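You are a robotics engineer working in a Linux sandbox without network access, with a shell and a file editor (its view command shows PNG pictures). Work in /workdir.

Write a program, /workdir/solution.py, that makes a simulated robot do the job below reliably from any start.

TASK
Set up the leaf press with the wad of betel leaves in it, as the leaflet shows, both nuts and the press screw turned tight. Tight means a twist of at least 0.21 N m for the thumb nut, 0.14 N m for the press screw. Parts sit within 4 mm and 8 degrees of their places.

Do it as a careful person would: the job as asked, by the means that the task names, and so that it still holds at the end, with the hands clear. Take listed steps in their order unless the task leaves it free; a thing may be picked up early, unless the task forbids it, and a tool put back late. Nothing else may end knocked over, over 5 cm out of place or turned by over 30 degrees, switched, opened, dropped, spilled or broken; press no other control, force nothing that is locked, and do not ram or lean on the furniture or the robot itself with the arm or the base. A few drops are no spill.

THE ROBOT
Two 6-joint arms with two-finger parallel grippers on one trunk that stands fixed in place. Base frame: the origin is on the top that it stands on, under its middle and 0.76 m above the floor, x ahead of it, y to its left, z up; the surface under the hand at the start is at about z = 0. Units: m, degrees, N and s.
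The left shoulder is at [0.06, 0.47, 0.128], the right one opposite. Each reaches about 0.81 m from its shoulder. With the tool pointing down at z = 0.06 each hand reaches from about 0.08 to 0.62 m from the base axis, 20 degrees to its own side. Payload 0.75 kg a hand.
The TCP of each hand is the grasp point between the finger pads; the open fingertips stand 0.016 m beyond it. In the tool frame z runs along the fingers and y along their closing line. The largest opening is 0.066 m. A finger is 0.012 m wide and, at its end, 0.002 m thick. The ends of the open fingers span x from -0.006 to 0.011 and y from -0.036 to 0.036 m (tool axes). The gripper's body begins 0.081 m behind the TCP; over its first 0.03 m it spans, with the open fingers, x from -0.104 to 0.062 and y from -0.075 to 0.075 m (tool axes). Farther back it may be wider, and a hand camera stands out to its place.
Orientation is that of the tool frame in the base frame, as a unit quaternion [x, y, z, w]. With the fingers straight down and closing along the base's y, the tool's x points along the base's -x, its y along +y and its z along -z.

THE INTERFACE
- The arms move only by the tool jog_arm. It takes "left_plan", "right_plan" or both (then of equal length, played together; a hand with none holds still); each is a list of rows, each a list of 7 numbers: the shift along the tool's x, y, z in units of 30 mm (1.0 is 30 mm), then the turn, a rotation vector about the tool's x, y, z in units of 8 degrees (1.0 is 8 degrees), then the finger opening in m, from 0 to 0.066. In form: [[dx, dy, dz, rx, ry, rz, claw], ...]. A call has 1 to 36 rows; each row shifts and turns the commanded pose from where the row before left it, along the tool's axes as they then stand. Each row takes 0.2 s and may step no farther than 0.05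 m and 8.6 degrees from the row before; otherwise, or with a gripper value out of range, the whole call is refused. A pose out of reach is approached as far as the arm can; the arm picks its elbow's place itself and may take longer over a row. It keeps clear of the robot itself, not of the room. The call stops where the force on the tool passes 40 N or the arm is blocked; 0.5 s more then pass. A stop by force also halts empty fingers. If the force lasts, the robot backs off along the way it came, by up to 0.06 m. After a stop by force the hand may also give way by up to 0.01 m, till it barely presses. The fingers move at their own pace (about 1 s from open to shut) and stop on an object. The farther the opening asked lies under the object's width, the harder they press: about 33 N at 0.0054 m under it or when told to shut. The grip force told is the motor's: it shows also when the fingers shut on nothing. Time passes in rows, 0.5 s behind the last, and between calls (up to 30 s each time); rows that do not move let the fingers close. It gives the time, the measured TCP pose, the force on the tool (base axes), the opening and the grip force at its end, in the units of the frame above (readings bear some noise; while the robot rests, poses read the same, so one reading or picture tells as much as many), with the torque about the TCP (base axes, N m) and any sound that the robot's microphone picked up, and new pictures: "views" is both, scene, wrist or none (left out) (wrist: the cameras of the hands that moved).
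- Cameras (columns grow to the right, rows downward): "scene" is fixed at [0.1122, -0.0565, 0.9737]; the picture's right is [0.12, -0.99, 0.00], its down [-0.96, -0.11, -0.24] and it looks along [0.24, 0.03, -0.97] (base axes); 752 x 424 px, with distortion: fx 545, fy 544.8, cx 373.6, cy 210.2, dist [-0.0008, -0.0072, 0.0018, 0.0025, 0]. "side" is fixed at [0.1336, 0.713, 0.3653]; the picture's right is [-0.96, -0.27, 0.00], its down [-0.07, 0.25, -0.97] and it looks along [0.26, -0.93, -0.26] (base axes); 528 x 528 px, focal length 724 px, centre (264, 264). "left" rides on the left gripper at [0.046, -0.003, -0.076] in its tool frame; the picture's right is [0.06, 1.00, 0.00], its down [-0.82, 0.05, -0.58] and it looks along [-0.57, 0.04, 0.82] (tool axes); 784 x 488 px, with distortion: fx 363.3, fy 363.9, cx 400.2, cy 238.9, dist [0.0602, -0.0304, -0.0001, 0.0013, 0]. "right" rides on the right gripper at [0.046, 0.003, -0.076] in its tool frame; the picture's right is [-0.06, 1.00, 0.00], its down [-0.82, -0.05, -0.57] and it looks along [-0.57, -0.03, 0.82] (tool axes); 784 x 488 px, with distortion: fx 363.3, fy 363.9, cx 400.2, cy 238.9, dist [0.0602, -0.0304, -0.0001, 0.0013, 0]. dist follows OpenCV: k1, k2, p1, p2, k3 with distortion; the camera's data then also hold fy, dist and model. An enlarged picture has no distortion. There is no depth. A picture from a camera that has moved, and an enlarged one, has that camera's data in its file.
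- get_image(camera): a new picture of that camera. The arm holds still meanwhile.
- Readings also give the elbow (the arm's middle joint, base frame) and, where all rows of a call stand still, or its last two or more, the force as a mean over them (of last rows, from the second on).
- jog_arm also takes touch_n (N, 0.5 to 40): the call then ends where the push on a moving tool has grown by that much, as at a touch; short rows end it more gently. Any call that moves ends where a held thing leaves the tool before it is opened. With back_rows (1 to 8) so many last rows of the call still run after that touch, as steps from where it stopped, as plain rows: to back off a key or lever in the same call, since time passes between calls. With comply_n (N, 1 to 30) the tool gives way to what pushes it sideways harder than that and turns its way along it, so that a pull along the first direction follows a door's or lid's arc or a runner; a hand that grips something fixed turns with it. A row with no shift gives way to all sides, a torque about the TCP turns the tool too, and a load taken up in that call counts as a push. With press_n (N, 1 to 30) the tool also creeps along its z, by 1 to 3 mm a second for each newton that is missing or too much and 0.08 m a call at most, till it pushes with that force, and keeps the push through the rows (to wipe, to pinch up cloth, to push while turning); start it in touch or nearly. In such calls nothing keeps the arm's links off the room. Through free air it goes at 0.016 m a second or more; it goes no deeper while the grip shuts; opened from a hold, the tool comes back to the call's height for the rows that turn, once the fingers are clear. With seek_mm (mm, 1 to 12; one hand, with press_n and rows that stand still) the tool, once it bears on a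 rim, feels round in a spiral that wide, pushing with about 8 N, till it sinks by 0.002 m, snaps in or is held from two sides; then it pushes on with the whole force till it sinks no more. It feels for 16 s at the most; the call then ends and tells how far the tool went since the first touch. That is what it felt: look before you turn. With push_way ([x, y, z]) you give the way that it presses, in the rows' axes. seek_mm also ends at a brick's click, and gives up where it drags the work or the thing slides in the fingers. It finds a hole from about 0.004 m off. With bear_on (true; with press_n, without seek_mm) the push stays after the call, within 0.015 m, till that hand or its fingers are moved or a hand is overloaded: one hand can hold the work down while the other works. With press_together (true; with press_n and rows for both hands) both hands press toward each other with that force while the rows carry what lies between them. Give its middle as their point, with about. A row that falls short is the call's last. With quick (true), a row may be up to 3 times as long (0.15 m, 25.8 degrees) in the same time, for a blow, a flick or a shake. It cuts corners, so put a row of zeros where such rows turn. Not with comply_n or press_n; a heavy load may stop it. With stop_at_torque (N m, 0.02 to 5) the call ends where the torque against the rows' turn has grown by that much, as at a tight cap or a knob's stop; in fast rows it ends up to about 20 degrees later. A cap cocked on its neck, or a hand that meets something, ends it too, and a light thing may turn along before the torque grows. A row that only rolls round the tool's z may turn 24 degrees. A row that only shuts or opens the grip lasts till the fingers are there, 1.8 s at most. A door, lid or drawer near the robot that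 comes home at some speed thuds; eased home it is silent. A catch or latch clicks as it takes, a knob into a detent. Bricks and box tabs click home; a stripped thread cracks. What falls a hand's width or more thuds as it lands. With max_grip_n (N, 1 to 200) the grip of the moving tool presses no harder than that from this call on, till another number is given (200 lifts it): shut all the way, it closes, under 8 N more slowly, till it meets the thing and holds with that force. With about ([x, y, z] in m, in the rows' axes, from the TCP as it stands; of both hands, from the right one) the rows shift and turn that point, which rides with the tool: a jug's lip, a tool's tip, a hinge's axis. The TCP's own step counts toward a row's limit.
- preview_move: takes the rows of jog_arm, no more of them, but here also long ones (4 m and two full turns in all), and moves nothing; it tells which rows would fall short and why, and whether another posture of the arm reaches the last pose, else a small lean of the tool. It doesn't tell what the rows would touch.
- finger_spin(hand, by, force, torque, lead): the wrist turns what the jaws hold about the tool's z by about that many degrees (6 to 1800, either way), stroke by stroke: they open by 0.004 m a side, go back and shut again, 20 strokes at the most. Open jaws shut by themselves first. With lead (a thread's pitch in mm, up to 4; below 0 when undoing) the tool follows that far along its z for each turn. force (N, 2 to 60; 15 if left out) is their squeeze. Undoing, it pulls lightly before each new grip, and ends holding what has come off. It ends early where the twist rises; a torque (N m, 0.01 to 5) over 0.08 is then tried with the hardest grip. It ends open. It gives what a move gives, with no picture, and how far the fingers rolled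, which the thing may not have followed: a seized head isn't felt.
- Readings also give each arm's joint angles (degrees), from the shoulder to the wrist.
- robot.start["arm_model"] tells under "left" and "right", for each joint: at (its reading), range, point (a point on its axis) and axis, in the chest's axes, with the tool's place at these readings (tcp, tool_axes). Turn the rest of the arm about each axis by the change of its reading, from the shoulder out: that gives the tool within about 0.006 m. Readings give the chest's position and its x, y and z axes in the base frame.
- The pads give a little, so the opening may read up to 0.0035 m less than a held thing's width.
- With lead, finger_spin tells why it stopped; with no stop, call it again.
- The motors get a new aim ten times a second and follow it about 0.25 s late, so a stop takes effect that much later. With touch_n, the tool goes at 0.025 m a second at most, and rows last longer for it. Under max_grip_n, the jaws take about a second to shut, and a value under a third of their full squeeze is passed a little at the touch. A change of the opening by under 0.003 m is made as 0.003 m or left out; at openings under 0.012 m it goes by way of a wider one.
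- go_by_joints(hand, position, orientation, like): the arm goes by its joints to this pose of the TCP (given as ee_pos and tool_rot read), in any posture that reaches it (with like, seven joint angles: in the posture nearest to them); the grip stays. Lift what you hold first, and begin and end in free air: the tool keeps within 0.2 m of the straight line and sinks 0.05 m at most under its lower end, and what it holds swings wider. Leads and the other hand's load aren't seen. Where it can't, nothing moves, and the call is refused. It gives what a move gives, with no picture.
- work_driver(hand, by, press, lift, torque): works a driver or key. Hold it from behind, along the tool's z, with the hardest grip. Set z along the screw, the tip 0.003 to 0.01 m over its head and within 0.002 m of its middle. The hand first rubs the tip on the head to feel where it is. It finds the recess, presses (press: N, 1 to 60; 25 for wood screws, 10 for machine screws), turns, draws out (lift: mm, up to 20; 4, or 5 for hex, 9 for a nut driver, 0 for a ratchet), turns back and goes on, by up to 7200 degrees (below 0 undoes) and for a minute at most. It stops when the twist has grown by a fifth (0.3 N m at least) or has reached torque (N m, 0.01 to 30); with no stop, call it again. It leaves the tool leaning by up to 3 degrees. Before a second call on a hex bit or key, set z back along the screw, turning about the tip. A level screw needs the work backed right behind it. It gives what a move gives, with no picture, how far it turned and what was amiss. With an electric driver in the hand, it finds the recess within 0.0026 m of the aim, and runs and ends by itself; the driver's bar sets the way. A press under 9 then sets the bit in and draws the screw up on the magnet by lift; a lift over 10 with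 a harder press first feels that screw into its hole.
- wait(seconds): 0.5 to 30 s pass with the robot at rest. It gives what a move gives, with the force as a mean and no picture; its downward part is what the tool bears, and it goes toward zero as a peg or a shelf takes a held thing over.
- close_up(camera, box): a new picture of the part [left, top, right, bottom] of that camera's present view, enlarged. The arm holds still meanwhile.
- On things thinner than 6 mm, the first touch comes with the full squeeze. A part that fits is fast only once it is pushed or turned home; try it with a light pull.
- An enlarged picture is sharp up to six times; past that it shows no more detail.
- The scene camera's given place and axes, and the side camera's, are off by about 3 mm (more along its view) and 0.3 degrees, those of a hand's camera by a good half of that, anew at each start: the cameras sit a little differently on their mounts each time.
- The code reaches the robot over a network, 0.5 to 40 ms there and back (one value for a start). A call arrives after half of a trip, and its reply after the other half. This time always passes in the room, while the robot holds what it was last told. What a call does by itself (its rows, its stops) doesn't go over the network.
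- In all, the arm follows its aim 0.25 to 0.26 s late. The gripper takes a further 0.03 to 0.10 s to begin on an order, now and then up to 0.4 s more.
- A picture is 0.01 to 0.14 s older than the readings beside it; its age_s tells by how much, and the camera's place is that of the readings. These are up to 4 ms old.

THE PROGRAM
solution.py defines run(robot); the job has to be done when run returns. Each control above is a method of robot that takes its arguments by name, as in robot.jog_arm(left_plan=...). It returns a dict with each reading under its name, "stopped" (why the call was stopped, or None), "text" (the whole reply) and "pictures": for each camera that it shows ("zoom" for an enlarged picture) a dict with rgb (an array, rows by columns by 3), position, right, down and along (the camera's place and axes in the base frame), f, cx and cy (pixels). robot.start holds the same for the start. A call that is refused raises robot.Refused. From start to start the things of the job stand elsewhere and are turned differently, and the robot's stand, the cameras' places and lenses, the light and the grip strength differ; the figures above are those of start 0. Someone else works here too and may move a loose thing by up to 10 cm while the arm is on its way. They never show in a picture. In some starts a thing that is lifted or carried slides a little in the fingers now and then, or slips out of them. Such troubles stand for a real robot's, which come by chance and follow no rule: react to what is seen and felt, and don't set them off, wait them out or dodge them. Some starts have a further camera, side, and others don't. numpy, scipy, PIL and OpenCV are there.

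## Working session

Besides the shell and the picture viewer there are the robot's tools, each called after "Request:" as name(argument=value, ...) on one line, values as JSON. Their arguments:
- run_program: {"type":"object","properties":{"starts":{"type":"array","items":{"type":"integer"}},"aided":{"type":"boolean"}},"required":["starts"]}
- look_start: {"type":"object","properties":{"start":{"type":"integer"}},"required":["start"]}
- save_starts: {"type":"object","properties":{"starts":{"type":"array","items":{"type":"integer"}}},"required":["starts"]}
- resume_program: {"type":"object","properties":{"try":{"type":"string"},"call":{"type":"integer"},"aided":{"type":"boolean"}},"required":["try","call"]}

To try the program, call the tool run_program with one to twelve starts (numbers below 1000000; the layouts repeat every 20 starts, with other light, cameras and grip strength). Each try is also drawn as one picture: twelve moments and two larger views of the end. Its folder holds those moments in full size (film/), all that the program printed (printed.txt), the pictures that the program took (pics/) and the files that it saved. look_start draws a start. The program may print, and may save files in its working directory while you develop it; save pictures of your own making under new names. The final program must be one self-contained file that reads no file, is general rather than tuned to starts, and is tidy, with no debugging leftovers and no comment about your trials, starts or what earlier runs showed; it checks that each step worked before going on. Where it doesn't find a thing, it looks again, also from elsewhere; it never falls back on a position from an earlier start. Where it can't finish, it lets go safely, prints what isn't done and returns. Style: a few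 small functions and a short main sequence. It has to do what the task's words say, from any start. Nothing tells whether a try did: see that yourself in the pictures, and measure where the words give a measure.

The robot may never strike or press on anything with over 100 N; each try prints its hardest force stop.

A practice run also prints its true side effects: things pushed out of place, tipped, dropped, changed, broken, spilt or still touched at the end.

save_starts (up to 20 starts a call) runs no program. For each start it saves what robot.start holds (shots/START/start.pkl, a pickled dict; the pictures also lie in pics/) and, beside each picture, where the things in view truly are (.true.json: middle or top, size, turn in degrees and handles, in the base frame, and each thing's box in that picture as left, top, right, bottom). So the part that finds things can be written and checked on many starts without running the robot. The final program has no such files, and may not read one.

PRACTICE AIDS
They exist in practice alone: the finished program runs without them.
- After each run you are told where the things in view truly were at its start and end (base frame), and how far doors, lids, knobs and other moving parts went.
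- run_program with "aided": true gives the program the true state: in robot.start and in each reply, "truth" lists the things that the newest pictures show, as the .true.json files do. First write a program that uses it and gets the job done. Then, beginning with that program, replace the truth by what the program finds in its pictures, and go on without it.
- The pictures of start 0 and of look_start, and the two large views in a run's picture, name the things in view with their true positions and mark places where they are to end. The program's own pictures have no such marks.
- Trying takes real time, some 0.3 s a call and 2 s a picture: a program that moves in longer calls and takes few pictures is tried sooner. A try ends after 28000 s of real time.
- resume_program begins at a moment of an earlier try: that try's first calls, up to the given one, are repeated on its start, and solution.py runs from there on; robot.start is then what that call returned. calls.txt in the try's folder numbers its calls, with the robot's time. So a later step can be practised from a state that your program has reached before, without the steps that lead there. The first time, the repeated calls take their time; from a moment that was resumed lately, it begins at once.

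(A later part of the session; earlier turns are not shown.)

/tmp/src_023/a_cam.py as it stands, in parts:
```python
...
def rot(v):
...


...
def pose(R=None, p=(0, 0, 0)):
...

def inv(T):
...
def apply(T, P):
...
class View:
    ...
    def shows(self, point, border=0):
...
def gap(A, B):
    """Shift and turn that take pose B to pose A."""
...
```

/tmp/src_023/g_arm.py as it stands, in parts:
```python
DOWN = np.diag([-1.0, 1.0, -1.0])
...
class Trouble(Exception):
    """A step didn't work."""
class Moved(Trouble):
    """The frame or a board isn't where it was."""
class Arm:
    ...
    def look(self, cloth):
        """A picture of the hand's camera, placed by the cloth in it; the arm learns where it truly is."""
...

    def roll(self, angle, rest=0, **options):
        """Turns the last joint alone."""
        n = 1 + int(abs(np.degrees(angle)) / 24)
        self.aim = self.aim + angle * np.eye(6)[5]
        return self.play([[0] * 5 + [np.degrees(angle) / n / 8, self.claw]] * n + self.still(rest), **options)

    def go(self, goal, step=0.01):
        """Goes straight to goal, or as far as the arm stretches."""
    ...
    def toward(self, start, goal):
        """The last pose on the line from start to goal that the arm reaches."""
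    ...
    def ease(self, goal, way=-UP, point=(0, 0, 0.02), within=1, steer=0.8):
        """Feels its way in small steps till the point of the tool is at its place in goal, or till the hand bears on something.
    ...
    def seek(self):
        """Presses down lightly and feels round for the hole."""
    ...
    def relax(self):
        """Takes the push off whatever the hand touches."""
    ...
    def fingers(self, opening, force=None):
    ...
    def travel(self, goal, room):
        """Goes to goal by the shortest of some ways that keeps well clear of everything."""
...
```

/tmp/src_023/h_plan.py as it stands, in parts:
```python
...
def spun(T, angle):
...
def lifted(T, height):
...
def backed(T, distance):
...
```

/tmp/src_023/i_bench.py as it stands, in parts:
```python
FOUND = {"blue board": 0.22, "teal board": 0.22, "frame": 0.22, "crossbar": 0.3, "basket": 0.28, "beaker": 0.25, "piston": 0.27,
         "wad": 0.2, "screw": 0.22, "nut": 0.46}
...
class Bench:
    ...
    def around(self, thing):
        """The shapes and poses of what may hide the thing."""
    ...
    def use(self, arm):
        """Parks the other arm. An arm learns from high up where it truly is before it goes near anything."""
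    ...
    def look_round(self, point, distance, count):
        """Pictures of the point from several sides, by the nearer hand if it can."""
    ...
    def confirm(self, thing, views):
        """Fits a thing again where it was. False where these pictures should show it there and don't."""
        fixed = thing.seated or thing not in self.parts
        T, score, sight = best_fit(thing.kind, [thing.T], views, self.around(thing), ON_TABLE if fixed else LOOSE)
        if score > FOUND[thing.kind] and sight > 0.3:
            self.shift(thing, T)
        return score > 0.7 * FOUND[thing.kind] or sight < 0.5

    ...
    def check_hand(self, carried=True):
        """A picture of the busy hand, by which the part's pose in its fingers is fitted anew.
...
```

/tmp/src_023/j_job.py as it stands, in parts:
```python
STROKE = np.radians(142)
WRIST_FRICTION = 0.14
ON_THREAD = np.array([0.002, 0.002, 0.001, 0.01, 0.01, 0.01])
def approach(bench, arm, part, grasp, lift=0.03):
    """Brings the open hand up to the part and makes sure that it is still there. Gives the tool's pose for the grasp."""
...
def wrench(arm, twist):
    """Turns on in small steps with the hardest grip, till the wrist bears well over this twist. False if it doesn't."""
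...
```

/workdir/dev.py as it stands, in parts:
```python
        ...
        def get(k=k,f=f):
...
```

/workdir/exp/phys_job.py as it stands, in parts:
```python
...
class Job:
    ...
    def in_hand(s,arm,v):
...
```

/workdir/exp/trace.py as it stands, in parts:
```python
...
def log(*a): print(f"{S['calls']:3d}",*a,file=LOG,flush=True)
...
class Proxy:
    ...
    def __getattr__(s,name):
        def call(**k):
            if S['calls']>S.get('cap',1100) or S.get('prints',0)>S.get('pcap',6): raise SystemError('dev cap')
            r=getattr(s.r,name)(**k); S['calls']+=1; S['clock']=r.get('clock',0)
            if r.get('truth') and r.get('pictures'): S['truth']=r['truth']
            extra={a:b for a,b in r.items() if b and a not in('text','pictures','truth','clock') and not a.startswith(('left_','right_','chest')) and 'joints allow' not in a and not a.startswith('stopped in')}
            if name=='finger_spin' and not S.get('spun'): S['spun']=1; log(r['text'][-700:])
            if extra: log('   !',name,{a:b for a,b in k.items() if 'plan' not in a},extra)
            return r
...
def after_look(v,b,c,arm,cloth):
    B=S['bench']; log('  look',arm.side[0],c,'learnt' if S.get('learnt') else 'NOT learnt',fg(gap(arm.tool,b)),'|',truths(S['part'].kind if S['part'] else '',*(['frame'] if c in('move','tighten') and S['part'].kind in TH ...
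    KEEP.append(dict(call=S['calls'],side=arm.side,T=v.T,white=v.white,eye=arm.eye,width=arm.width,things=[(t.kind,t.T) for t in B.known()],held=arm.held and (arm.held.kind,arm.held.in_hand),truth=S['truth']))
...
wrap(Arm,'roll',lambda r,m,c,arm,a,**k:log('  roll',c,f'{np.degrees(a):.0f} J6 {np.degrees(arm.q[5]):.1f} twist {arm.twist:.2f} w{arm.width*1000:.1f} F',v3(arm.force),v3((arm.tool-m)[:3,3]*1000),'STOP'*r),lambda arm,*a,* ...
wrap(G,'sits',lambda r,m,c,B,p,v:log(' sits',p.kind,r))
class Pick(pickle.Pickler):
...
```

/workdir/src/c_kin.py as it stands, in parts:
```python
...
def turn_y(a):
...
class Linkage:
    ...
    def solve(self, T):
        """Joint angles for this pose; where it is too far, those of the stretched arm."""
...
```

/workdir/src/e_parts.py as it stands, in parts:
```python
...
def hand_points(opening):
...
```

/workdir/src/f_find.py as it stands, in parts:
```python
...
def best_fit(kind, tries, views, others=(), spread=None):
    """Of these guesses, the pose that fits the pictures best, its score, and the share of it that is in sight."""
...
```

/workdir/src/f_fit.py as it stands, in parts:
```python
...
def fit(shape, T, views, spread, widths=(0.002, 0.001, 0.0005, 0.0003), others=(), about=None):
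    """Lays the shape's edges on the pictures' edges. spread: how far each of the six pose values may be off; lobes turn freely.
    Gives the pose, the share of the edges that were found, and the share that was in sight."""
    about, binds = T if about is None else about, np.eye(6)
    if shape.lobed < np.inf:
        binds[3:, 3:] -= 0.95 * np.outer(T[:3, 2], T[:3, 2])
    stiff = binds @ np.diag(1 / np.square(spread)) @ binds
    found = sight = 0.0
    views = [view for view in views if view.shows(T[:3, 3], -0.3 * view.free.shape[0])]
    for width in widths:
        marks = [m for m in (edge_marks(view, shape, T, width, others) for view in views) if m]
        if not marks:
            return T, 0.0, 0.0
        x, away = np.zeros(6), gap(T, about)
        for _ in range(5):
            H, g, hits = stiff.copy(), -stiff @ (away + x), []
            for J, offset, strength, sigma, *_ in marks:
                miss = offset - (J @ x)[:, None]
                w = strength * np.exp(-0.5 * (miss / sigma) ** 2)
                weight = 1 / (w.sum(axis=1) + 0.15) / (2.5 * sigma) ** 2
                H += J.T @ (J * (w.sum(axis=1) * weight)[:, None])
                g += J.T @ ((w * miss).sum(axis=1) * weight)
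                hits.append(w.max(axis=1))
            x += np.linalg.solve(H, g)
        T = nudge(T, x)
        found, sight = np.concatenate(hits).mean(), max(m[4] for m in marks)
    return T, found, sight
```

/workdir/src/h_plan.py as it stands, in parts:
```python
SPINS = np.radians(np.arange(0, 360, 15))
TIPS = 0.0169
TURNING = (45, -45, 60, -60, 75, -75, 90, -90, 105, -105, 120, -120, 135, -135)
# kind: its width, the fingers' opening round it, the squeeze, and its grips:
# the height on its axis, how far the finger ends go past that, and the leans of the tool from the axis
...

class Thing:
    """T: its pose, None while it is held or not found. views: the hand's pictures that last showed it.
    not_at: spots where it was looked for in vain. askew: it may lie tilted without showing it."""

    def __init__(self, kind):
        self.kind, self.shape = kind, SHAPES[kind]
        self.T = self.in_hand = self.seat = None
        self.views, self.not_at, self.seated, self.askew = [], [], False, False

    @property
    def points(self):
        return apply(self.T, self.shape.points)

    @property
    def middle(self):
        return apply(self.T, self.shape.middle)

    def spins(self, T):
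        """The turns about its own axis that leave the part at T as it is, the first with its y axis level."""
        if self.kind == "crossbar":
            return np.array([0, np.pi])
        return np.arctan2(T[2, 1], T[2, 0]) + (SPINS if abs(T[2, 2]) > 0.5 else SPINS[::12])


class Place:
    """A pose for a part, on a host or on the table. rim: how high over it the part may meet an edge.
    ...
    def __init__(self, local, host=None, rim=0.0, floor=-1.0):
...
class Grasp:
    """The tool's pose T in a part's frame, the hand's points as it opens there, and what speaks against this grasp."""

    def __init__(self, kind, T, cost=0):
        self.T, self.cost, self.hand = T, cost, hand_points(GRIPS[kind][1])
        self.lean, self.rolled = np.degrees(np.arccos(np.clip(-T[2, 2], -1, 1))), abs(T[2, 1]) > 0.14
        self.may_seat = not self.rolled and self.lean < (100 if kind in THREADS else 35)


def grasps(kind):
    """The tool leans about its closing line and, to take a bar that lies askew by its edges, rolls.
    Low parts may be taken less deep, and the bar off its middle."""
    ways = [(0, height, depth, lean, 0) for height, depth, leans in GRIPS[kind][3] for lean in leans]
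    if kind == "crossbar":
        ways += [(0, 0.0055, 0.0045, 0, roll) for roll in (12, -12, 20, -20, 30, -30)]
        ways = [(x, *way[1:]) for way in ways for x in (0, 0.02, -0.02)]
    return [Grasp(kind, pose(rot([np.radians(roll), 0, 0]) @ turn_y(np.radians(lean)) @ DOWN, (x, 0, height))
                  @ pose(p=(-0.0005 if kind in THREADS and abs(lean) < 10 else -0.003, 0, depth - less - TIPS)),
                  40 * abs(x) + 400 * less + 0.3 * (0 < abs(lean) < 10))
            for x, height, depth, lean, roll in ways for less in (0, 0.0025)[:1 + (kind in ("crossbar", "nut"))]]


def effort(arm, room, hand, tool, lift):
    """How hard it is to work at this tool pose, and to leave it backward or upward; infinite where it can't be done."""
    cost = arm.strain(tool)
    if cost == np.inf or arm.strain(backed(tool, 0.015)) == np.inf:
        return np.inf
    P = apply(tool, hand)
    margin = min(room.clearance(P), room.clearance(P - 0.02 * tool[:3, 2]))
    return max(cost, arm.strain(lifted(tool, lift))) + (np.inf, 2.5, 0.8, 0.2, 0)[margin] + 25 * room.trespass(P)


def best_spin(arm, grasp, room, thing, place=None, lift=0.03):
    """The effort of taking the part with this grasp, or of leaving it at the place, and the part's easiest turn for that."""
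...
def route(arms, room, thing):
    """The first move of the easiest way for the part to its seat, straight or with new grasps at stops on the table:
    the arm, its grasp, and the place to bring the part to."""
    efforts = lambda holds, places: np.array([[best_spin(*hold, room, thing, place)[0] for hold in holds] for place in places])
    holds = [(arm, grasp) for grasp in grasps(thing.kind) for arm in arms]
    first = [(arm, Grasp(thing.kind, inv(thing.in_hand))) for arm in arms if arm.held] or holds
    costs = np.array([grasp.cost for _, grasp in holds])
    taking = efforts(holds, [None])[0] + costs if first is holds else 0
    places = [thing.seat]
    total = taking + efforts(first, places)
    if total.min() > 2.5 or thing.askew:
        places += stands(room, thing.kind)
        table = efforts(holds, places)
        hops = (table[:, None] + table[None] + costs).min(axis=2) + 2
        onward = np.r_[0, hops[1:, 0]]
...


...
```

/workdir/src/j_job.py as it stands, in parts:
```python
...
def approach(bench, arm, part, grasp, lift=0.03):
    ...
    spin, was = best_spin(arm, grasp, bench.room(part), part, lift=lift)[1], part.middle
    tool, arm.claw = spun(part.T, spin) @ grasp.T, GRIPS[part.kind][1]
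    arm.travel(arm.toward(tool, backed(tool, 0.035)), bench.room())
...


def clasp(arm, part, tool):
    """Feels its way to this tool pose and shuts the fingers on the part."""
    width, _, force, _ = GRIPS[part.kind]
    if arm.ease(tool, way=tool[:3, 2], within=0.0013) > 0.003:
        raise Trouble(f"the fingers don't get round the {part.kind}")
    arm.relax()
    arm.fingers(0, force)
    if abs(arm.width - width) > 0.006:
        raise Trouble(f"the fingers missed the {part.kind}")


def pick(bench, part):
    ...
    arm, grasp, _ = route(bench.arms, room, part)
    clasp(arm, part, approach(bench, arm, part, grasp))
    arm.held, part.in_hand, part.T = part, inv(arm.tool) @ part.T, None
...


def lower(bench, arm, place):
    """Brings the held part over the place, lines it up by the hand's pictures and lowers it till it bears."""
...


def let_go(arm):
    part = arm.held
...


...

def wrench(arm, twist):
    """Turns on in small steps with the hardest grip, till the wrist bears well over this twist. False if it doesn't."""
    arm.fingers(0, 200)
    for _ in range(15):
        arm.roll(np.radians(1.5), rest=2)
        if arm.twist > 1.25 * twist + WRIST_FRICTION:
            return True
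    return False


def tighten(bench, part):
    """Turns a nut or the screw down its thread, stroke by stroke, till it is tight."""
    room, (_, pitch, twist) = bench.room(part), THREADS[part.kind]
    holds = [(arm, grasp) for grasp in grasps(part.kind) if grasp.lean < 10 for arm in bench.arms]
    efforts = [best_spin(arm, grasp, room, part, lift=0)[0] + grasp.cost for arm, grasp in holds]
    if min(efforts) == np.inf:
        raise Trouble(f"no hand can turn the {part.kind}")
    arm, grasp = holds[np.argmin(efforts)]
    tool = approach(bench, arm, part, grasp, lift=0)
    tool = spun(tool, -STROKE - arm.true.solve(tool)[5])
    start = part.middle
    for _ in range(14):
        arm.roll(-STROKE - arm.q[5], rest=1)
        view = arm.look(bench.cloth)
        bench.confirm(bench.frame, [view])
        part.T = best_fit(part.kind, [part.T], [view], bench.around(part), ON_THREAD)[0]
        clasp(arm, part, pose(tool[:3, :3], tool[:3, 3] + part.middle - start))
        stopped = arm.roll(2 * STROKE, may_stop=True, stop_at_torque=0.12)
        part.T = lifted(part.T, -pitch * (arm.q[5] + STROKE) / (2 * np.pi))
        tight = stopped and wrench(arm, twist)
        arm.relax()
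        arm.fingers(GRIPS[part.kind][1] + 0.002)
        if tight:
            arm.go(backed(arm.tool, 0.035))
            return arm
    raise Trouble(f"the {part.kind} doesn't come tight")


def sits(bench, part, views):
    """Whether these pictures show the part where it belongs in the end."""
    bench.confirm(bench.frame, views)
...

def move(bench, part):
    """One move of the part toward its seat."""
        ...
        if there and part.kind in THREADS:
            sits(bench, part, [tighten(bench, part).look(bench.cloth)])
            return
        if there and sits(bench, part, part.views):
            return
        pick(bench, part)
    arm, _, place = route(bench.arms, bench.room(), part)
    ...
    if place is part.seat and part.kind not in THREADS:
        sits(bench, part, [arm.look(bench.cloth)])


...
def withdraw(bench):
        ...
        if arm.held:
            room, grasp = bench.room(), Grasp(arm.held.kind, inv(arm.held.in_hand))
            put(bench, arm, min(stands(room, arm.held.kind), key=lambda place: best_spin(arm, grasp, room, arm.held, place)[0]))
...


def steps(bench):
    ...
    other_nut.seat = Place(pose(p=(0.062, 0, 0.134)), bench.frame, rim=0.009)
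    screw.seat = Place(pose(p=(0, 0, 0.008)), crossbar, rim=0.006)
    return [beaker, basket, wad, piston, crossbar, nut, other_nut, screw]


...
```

```bash
cd /workdir; python3 - <<'E'
def sub(p,*pairs):
    s=open(p).read()
    for a,b in pairs:
        assert s.count(a)==1,(p,a,s.count(a))
        s=s.replace(a,b)
    open(p,'w').write(s)
def cut(p,a,b):
    s=open(p).read(); return s[s.index(a):s.index(b)]
p='src/h_plan.py'
sub(p,(cut(p,"# kind: its width","class Thing"),'''# kind: the squeeze, and its grips: the width there, the fingers' opening round that, the height on the part's axis,
# how far the finger ends go past that, and the leans of the tool from the axis
GRIPS = {
    "beaker": (15, [(0.058, 0.066, 0.046, 0.008, (0, 15, -15)), (0.058, 0.066, 0.026, 0.006, TURNING)]),
    "basket": (15, [(0.0486, 0.06, 0.043, 0.006, (0, 15, -15)), (0.0486, 0.06, 0.018, 0.006, TURNING[6:]), (0.0486, 0.06, 0.041, 0.005, TURNING[:6])]),
    "wad": (4, [(0.033, 0.048, 0.011, 0.0035, (0, 15, -15)), (0.033, 0.048, 0.009, 0.004, TURNING[:8])]),
    "piston": (10, [(0.016, 0.032, 0.039, 0.007, (0, 15, -15, 30, -30)), (0.016, 0.032, 0.027, 0.005, TURNING)]),
    "crossbar": (30, [(0.03, 0.042, 0.0055, 0.0025, (0, 15, -15, 25, -25))]),
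    "nut": (19, [(0.027, 0.04, 0.009, 0.005, (0, 6, -6, 20, -20, 35, -35)), (0.027, 0.04, 0.009, 0.004, TURNING)]),
    "screw": (22, [(0.04, 0.057, 0.054, 0.01, (0, 6, -6, 20, -20)), (0.04, 0.057, 0.054, 0.008, TURNING),
                   (0.012, 0.028, 0.01, 0.007, TURNING[10:] + (150, -150))]),
}
# kind: how far it goes down its thread, the thread's pitch, and the twist that is asked for
THREADS = {"nut": (0.0065, 0.00125, 0.21), "screw": (0.01, 0.002, 0.14)}


'''),
('''    def __init__(self, kind, T, cost=0):
        self.T, self.cost, self.hand = T, cost, hand_points(GRIPS[kind][1])
''','''    def __init__(self, kind, T, width, opening, cost=0):
        self.T, self.width, self.opening, self.cost, self.hand = T, width, opening, cost, hand_points(opening)
'''),
(cut(p,"    ways = [(0, height","def effort"),'''    ways = [(0, 0, lean, *grip) for *grip, leans in GRIPS[kind][1] for lean in leans]
    if kind == "crossbar":
        ways += [(0, roll, 0, *ways[0][3:6], 0.0045) for roll in (12, -12, 20, -20, 30, -30)]
        ways = [(x, *way[1:]) for way in ways for x in (0, 0.02, -0.02)]
    return [Grasp(kind, pose(rot([np.radians(roll), 0, 0]) @ turn_y(np.radians(lean)) @ DOWN, (x, 0, height)) @ pose(p=(-PADS, 0, depth - less - TIPS)),
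                  width, opening, 40 * abs(x) + 400 * less + 0.3 * (0 < abs(lean) < 10))
            for x, roll, lean, width, opening, height, depth in ways for less in (0, 0.0025)[:1 + (kind in ("crossbar", "nut"))]]


def held_grasp(arm):
    return Grasp(arm.held.kind, inv(arm.held.in_hand), arm.width, arm.width + 0.012)


'''),
("TIPS = 0.0169\n","PADS, TIPS = 0.003, 0.0169  # the middle of the pads along the tool's x, and the finger ends along its z\n"),
("[(arm, Grasp(thing.kind, inv(thing.in_hand))) for arm","[(arm, held_grasp(arm)) for arm"))

sub('src/g_arm.py',('''    def roll(self, angle, rest=0, **options):
        """Turns the last joint alone."""
        n = 1 + int(abs(np.degrees(angle)) / 24)
''','''    def roll(self, angle, rest=0, pace=24, **options):
        """Turns the last joint alone, by at most pace degrees a row."""
        n = 1 + int(abs(np.degrees(angle)) / pace)
'''))
sub('src/f_fit.py',("view.shows(T[:3, 3], -0.3","view.shows(apply(T, shape.middle), -0.3"))
sub('src/i_bench.py',('''        if score > FOUND[thing.kind] and sight > 0.3:
''','''        slight = fixed and np.linalg.norm(apply(T, thing.shape.points) - thing.points, axis=1).max() < 0.004
        if score > FOUND[thing.kind] and sight > (0.08 if slight else 0.3):
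'''))
p='src/j_job.py'
sub(p,("grasp.T, GRIPS[part.kind][1]","grasp.T, grasp.opening"),
('''def clasp(arm, part, tool):
    """Feels its way to this tool pose and shuts the fingers on the part."""
    width, _, force, _ = GRIPS[part.kind]
''','''def clasp(arm, part, grasp, tool, force=None):
    """Feels its way to this tool pose and shuts the fingers on the part."""
'''),
("arm.fingers(0, force)\n    if abs(arm.width - width)","arm.fingers(0, force or GRIPS[part.kind][0])\n    if abs(arm.width - grasp.width)"),
("clasp(arm, part, approach(","clasp(arm, part, grasp, approach("),
(cut(p,"def lower","def let_go"),'''def sink(arm, place, down, steer):
    """Lets the held part down into its place. False where it stays on the rim."""
    fall, entry = place.fall(held_grasp(arm)), place.rim - 0.004
    if entry > max(fall, 0.003) and down(entry, steer=steer) > entry + 0.0025:
        return False
    return down(fall or -0.004, steer=steer if fall else steer / 4) < max(fall + 0.0025, 0.55 * place.rim)


def lower(bench, arm, place):
    """Brings the held part over the place, lines it up by the hand's pictures and lowers it till it bears."""
    bench.use(arm)
    part = arm.held
    spin = best_spin(arm, held_grasp(arm), bench.room(), part, place)[1]
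    goal = lambda height: lifted(spun(place.T, spin), height) @ inv(part.in_hand)
    down = lambda height, **how: arm.ease(goal(height), point=part.in_hand[:3, 3], **how) + height
    arm.travel(arm.toward(goal(place.rim), goal(place.rim + 0.028)), bench.room())
    for height, within in ((0.012, 1), (0.003, 0.001 if place.host else 0.003)):
        view = bench.check_hand()
        if place is part.seat and not held_grasp(arm).may_seat:
            raise Trouble(f"the {part.kind} has slid in the fingers")
        for host in dict.fromkeys([bench.frame, place.host]) if place.host else ():
            if not bench.confirm(host, [view]):
                raise Moved(f"the {host.kind} has moved")
        down(place.rim + height, within=within)
    if not sink(arm, place, down, 0.8) and place.host:
        arm.relax()
        arm.seek()
        if not sink(arm, place, down, 0):
            raise Trouble(f"the {part.kind} doesn't go in")


'''),
(cut(p,"def wrench","def move"),'''def wrench(arm, twist):
    """Turns on in small steps till the wrist bears well over this twist. False if the fingers slip or the part turns on."""
    start = arm.tool
    for _ in range(14):
        arm.roll(np.radians(2), rest=2)
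        if arm.twist > 1.25 * twist + WRIST_FRICTION:
            return True
        if np.linalg.norm(gap(arm.tool, start)[:3]) > 0.003:
            break
    return False


def turning_hold(bench, part):
    """The arm and the grasp from above that suit best to turn the part."""
    room = bench.room(part)
    holds = [(arm, grasp) for grasp in grasps(part.kind) if grasp.lean < 10 for arm in bench.arms]
    efforts = [best_spin(arm, grasp, room, part, lift=0)[0] + grasp.cost for arm, grasp in holds]
    if min(efforts) == np.inf:
        raise Trouble(f"no hand can turn the {part.kind}")
    return holds[np.argmin(efforts)]


def tighten(bench, part):
    """Runs a nut or the screw down its thread with the wrist's axis on its own, stroke by stroke.
    Where it meets resistance, takes it deep between the pads with the hardest grip, and pulls it tight."""
    (arm, grasp), (_, pitch, twist) = turning_hold(bench, part), THREADS[part.kind]
    axis, start = approach(bench, arm, part, grasp, lift=0) @ pose(p=(PADS, 0, 0)), part.middle

    def grip(angle, offset, force=None):
        arm.roll(angle - arm.q[5], rest=1)
        part.T = best_fit(part.kind, [part.T], [arm.look(bench.cloth)], bench.around(part), ON_THREAD)[0]
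        tool = spun(pose(axis[:3, :3], axis[:3, 3] + part.middle - start), angle - arm.true.solve(axis)[5])
        clasp(arm, part, grasp, tool @ pose(p=offset), force)

    def release():
        arm.relax()
        arm.fingers(grasp.opening)

    for _ in range(14):
        grip(-STROKE, (-0.0005, 0, 0))
        stopped = arm.roll(2 * STROKE, pace=8, may_stop=True, stop_at_torque=0.1)
        part.T = lifted(part.T, -pitch * (arm.q[5] + STROKE) / (2 * np.pi))
        release()
        if stopped:
            grip(arm.q[5] - np.radians(15), (-PADS, 0, 0.002), 200)
            tight = wrench(arm, twist)
            release()
            if tight:
                return arm.go(backed(arm.tool, 0.035))
    raise Trouble(f"the {part.kind} doesn't come tight")


def sits(bench, part):
    """Looks whether the part is where it belongs in the end."""
    home = lambda: lifted(part.seat.T, -THREADS.get(part.kind, [0])[0])
    views = [bench.busy.look(bench.cloth)] + bench.look_round(apply(home(), 2 * part.shape.middle), 0.2, 1)
    if not bench.confirm(bench.frame, views):
        raise Moved("the frame has moved")
    T, score, _ = best_fit(part.kind, [home()], views, bench.around(part))
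    part.seated = score > 0.7 * FOUND[part.kind] and np.linalg.norm(gap(T, home())[:3]) < 0.004 and T[2, 2] > np.cos(0.12)
    part.T = home() if part.seated else part.T
    return part.seated


'''),
('''            sits(bench, part, [tighten(bench, part).look(bench.cloth)])
            return
        if there and sits(bench, part, part.views):
            return
''','''            tighten(bench, part)
        if there and (sits(bench, part) or part.kind in THREADS):
            return
'''),
("sits(bench, part, [arm.look(bench.cloth)])","sits(bench, part)"),
("bench.room(), Grasp(arm.held.kind, inv(arm.held.in_hand))","bench.room(), held_grasp(arm)"),
("Place(pose(p=(0, 0, 0.008)), crossbar, rim=0.006)","Place(pose(), crossbar, rim=0.014)"))
sub('exp/trace.py',("lambda r,m,c,B,p,v:log(' sits'","lambda r,m,c,B,p:log(' sits'"),("c in('move','tighten')","c in('sits','grip')"),
("S['clock']=r.get('clock',0)","S['clock']=r.get('clock',S.get('clock',0))"))
E
grep -n "GRIPS\[" src/*.py; cat t_why.py | head -30
```

```text
src/h_plan.py:72:    ways = [(0, 0, lean, *grip) for *grip, leans in GRIPS[kind][1] for lean in leans]
src/j_job.py:25:    arm.fingers(0, force or GRIPS[part.kind][0])
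from dev import *
class R: pass
st=pickle.load(open('shots/0/start.pkl','rb')); r=R(); r.start=st
def scenes():
    for f in sorted(glob.glob('runs/006*/data.pkl')):
        if any(a in f for a in sys.argv[1:]):
            d=load(f); yield f.split('/')[1],d['scene'],d['truth']
def setup(name,views):
    B=Bench(r); parts=steps(B); B.scene=views
    c=f'/tmp/poses_{name}.pkl'
    if os.path.exists(c):
        for t,T in zip(B.boards+[B.frame]+B.parts,pickle.load(open(c,'rb'))): t.T=T
        return B,parts
    w=grey_of(views[0].rgb)
    for v in views: v.white=w; v.slopes=v.greens=None
    for b in B.boards: b.T=find_board(b.kind,views[1:])
    B.frame.T=B.search(B.frame,views)
    on_board = lambda P: np.any([(abs(apply(inv(board.T), P)[..., :2]) < (0.19, 0.082)).all(axis=-1) for board in B.boards], axis=0)
    for p in B.parts: p.T=B.search(p,views,on_board,fallen=False)
    pickle.dump([t.T for t in B.boards+[B.frame]+B.parts],open(c,'wb'))
    return B,parts
if __name__=='__main__':
  for name,views,truth in scenes():
    B,parts=setup(name,views); print(name)
    for p in parts:
        if p.kind in('crossbar','nut','screw'):
            room=B.room(p); print(p.kind,p.T[:3,3]*1000,'tilt',np.degrees(np.arccos(p.T[2,2])).round(), 'low',p.points[:,2].min()*1000,'seat',p.seat.T[:3,3]*1000)
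            for arm in B.arms:
                print('  ',arm.side,' '.join(f"{np.degrees(np.arccos(-g.T[2,2])):.0f}:{best_spin(arm,g,room,p)[0]:.1f}/{best_spin(arm,g,room,p,p.seat)[0]:.1f}".replace('inf','-') for g in grasps(p.kind)))
        p.T=p.seat.T; p.seated=True
```

```bash
cd /workdir && ls && wc -l src/* && cat build.sh && cat exp/trace.py && cat rs lg
```

```text
__pycache__
build.sh
dev.py
exp
lg
mont.py
pics
py
rs
runs
shots
solution.py
src
start0
t_cal1.py
t_cal2.py
t_det.py
t_det2.py
t_dim.py
t_dim2.py
t_dim3.py
t_fin.py
t_fin2.py
t_hist.py
t_hy.py
t_learn.py
t_loc.py
t_mask.py
t_n1.py
t_n2.py
t_n3.py
t_n4.py
t_n5.py
t_plan.py
t_reach.py
t_reach2.py
t_s1.py
t_s2.py
t_s3.py
t_s4.py
t_s5.py
t_s6.py
t_s7.py
t_scr.py
t_why.py
t_why2.py
tab.py
v
  103 src/a_cam.py
  112 src/b_map.py
   52 src/c_kin.py
   96 src/d_shape.py
   41 src/e_parts.py
  187 src/f_find.py
   68 src/f_fit.py
   43 src/f_room.py
  228 src/g_arm.py
  164 src/h_plan.py
  180 src/i_bench.py
  236 src/j_job.py
 1510 total
#!/bin/bash
# usage: build.sh main.py  -> solution.py
cd /workdir; for f in src/[a-y]_*.py "$@"; do cat $f; echo; echo; done > solution.py; python3 -m py_compile solution.py
import pickle,time,sys,os,traceback
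LOG=open('log.txt','w'); KEEP=[]; S=dict(calls=0,truth=[],bench=None,part=None,ease=None,t0=time.process_time())
np.set_printoptions(suppress=True,precision=1,linewidth=200,floatmode='fixed',sign=' ')
NAMES={'leaf press frame':'frame','juice beaker':'beaker','strainer basket':'basket','betel leaf wad':'wad','piston':'piston','crossbar':'crossbar','thumb nut':'nut','press screw':'screw','strainer board':'blue board','crossbar board':'teal board'}
def log(*a): print(f"{S['calls']:3d}",*a,file=LOG,flush=True)
def v3(v): return '['+' '.join(f'{x:.1f}' for x in v)+']'
def fmt(T): return 'None' if T is None else f"{v3(T[:3,3]*1000)} t{np.degrees(np.arccos(np.clip(T[2,2],-1,1))):.0f} y{np.degrees(np.arctan2(T[1,0],T[0,0])):.0f}"
def fg(d): return v3(d[:3]*1000)+v3(np.degrees(d[3:]))
def truths(*only): return '; '.join(f"{NAMES[t['name']]} {[round(v*1000) for v in t['centre']]} y{t['yaw']:.0f} t{t.get('tilt',0):.0f}" for t in S['truth'] if NAMES.get(t['name']) in only)
class Proxy:
    def __init__(s,r): s.r=r; s.start=r.start; s.Refused=r.Refused
    def __getattr__(s,name):
        def call(**k):
            if S['calls']>S.get('cap',1100) or S.get('prints',0)>S.get('pcap',6): raise SystemError('dev cap')
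            r=getattr(s.r,name)(**k); S['calls']+=1; S['clock']=r.get('clock',S.get('clock',0))
            if r.get('truth') and r.get('pictures'): S['truth']=r['truth']
            extra={a:b for a,b in r.items() if b and a not in('text','pictures','truth','clock') and not a.startswith(('left_','right_','chest')) and 'joints allow' not in a and not a.startswith('stopped in')}
            if name=='finger_spin' and not S.get('spun'): S['spun']=1; log(r['text'][-700:])
            if extra: log('   !',name,{a:b for a,b in k.items() if 'plan' not in a},extra)
            return r
        return call
def wrap(owner,name,after=None,before=None):
    f=owner[name] if isinstance(owner,dict) else getattr(owner,name)
    def g(*a,**k):
        caller=sys._getframe(1).f_code.co_name
        if caller=='<genexpr>': caller=sys._getframe(2).f_code.co_name
        m=before(*a,**k) if before else None
        r=f(*a,**k)
        if after: after(r,m,caller,*a,**k)
        return r
    if isinstance(owner,dict): owner[name]=g
    else: setattr(owner,name,g)
G=globals()
def after_look(v,b,c,arm,cloth):
    B=S['bench']; log('  look',arm.side[0],c,'learnt' if S.get('learnt') else 'NOT learnt',fg(gap(arm.tool,b)),'|',truths(S['part'].kind if S['part'] else '',*(['frame'] if c in('sits','grip') and S['part'].kind in THREADS else [])))
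    KEEP.append(dict(call=S['calls'],side=arm.side,T=v.T,white=v.white,eye=arm.eye,width=arm.width,things=[(t.kind,t.T) for t in B.known()],held=arm.held and (arm.held.kind,arm.held.in_hand),truth=S['truth']))
wrap(Arm,'look',after_look,lambda arm,c:arm.tool)
wrap(Arm,'learn',lambda r,*a:S.update(learnt=r))
FITS=[]
def after_fit(r,m,c,kind,tries,views,*a,**k):
    if c in('search','inspect'): FITS.append((r[1],fmt(r[0]))); return
    if c=='confirm' and (r[1]>.25 and np.linalg.norm(gap(r[0],tries[0])[:3])<.001 or r[2]<.3): return
    if c=='check_hand' and len(tries)>1 and np.linalg.norm(gap(r[0],tries[0])[:3])<.0015 and r[1]>.3: return
    log('   fit',c,kind,f'{r[1]:.2f}/{r[2]:.2f}',fg(gap(r[0],tries[0])),'loose'*(len(tries)>1))
def fits():
    best=sorted(FITS,reverse=True); FITS.clear(); return ' '.join(f'{s:.2f}' for s,_ in best[:4])+(' best '+best[0][1] if best else '')
wrap(Bench,'search',lambda r,m,c,B,t,*a,**k:(log('   search',c,t.kind,fits(),'-> None'*(r is None)),FITS.extend(m)),lambda *a,**k:(FITS[:],FITS.clear())[0])
wrap(G,'best_fit',after_fit)
def lean(T): return f"lean {np.degrees(np.arctan2(-T[0,2]*0+np.hypot(T[0,2],T[1,2]),-T[2,2])):.0f} h{apply(T,UP*TIPS)[2]*1000:.0f}"
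wrap(G,'route',lambda r,m,c,arms,room,th:log(' route',th.kind,r[0].side,lean(r[1].T),'SEAT' if r[2] is th.seat else 'stand '+fmt(r[2].T),f'{time.process_time()-m:.1f}s'),lambda *a:time.process_time())
def ease_before(arm,goal,way=-UP,point=(0,0,.02),**k): S['ease']=(goal,point,way,[]); return S['calls']
def ease_after(r,m,c,arm,goal,way=-UP,point=(0,0,.02),**k):
    steps=S['ease'][3]; S['ease']=None
    log('  ease',f'left {r*1000:.1f}',fg(gap(goal@pose(p=point),arm.tool@pose(p=point))),' '.join(steps))
wrap(Arm,'ease',ease_after,ease_before)
def play_after(r,m,c,arm,rows,**k):
    if S['ease']:
        goal,point,way,steps=S['ease']; d=gap(goal@pose(p=point),arm.tool@pose(p=point))[:3]; l=d@way
        steps.append(f'{l*1000:.1f}/{np.linalg.norm(d-l*way)*1000:.1f}/{arm.force[2]:.0f}')
wrap(Arm,'play',play_after)
wrap(Arm,'travel',lambda r,m,c,arm,goal,room:log('  travel',arm.side[0],c,v3(goal[:3,3]*1000),f'tilt {np.degrees(np.arccos(-goal[2,2])):.0f} miss',fg(gap(goal,arm.tool))))
wrap(Arm,'fingers',lambda r,m,c,arm,o,f=None:log('  fingers',c,f'{o*1000:.0f} -> {arm.width*1000:.1f}',arm.reply[arm.side+'_finger_force'],fg(gap(arm.tool,m))),lambda arm,*a:arm.tool)
wrap(Arm,'seek',lambda r,m,c,arm:log('  seek moved',fg(gap(arm.tool,m))),lambda arm:arm.tool)
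wrap(Bench,'inspect',lambda r,m,c,B,p:log(' inspect',p.kind,fits(),'lost:',[q.kind for q in B.parts if q.T is None]))
wrap(Bench,'survey',lambda r,m,c,B:log(' survey',c,truths(*NAMES.values())))
wrap(Arm,'roll',lambda r,m,c,arm,a,**k:log('  roll',c,f'{np.degrees(a):.0f} J6 {np.degrees(arm.q[5]):.1f} twist {arm.twist:.2f} w{arm.width*1000:.1f} F',v3(arm.force),v3((arm.tool-m)[:3,3]*1000),'STOP'*r),lambda arm,*a,**k:arm.tool)
wrap(G,'sits',lambda r,m,c,B,p:log(' sits',p.kind,r))
class Pick(pickle.Pickler):
    def persistent_id(s,o):
        if isinstance(o,Proxy): return 'robot'
        if isinstance(o,type) and G.get(o.__name__) is o and o.__name__!='Rotation': return 'class:'+o.__name__
        if isinstance(o,Shape): return 'shape:'+[k for k,v in SHAPES.items() if v is o][0]
        if isinstance(o,Cloth) and not getattr(s,'all',0): return 'cloth'
        if isinstance(o,View): o.slopes=o.greens=None
def thaw(path,robot,cloth=None):
    class Un(pickle.Unpickler):
        def persistent_load(s,i): return robot if i=='robot' else cloth if i=='cloth' else G[i[6:]] if i.startswith('class') else SHAPES[i[6:]]
    return Un(open(path,'rb')).load()
def checkpoint(B):
    if not os.path.exists('cloth.pkl'):
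        p=Pick(open('cloth.pkl','wb')); p.all=1; p.dump((B.cloth,B.scene))
    C=copy.copy(B); C.scene=C.before=None
    for a in B.arms: a.reply=None
    for t in B.parts:
        if t.seated: t.views=[]
    Pick(open(f"ck{S['calls']}.pkl",'wb')).dump(C)
def mount_before(B,p):
    S['part']=p; checkpoint(B); log('=== MOUNT',p.kind,f"t {S.get('clock',0):.0f}",f"cpu {time.process_time()-S['t0']:.0f}s")
wrap(G,'mount',None,mount_before)
wrap(G,'tighten',None,lambda B,p:(checkpoint(B),log('=== TIGHTEN',p.kind)))
_print=print
def print(*a,**k):
    if 'file' not in k: log('PRINT',*a); S['prints']=S.get('prints',0)+1
    _print(*a,**k)
RESUME=None
_run=run; _init=Bench.__init__; _begin=Bench.begin; _steps=steps
def run(robot):
    robot=Proxy(robot)
    def init(B,r):
        S['bench']=B
        if not RESUME: return _init(B,r)
        cloth,scene=thaw(f'/workdir/runs/{RESUME[0]}/cloth.pkl',r)
        B.__dict__.update(thaw(f'/workdir/runs/{RESUME[0]}/ck{RESUME[1]}.pkl',r,cloth).__dict__); B.scene=scene; S['calls']=RESUME[1]
        Bench.begin=lambda B:None
        G['steps']=lambda B:[p for p in _steps(B) if not p.seated]
    Bench.__init__=init
    try: _run(robot)
    except SystemError: log('DEV CAP'); _print('dev cap')
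    except Exception:
        log(traceback.format_exc()); raise
    finally: pickle.dump(KEEP,open('keep.pkl','wb')); log('END',f"cpu {time.process_time()-S['t0']:.0f}s mem",__import__('resource').getrusage(0).ru_maxrss//1024)
#!/bin/bash
# usage: rs run call   (build for resume)
cd /workdir; echo "RESUME=('$1',$2)" > /tmp/resume.py; ./build.sh exp/trace.py /tmp/resume.py
#!/bin/bash
# usage: lg run from to
grep -v "! jog_arm {[^}]*} {\"[a-z]* joints allow a turn about the tool's z of\": \[[-0-9., ]*\]}$" /workdir/runs/$1/log.txt | awk -v a=${2:-0} -v b=${3:-99999} '$1+0>=a && $1+0<=b' | grep -v "${SKIP:-zzzz}" | sed "s/\"[a-z]* joints allow a turn about the tool's z of\": \[[-0-9., ]*\]//" | cut -c1-${W:-230}
```

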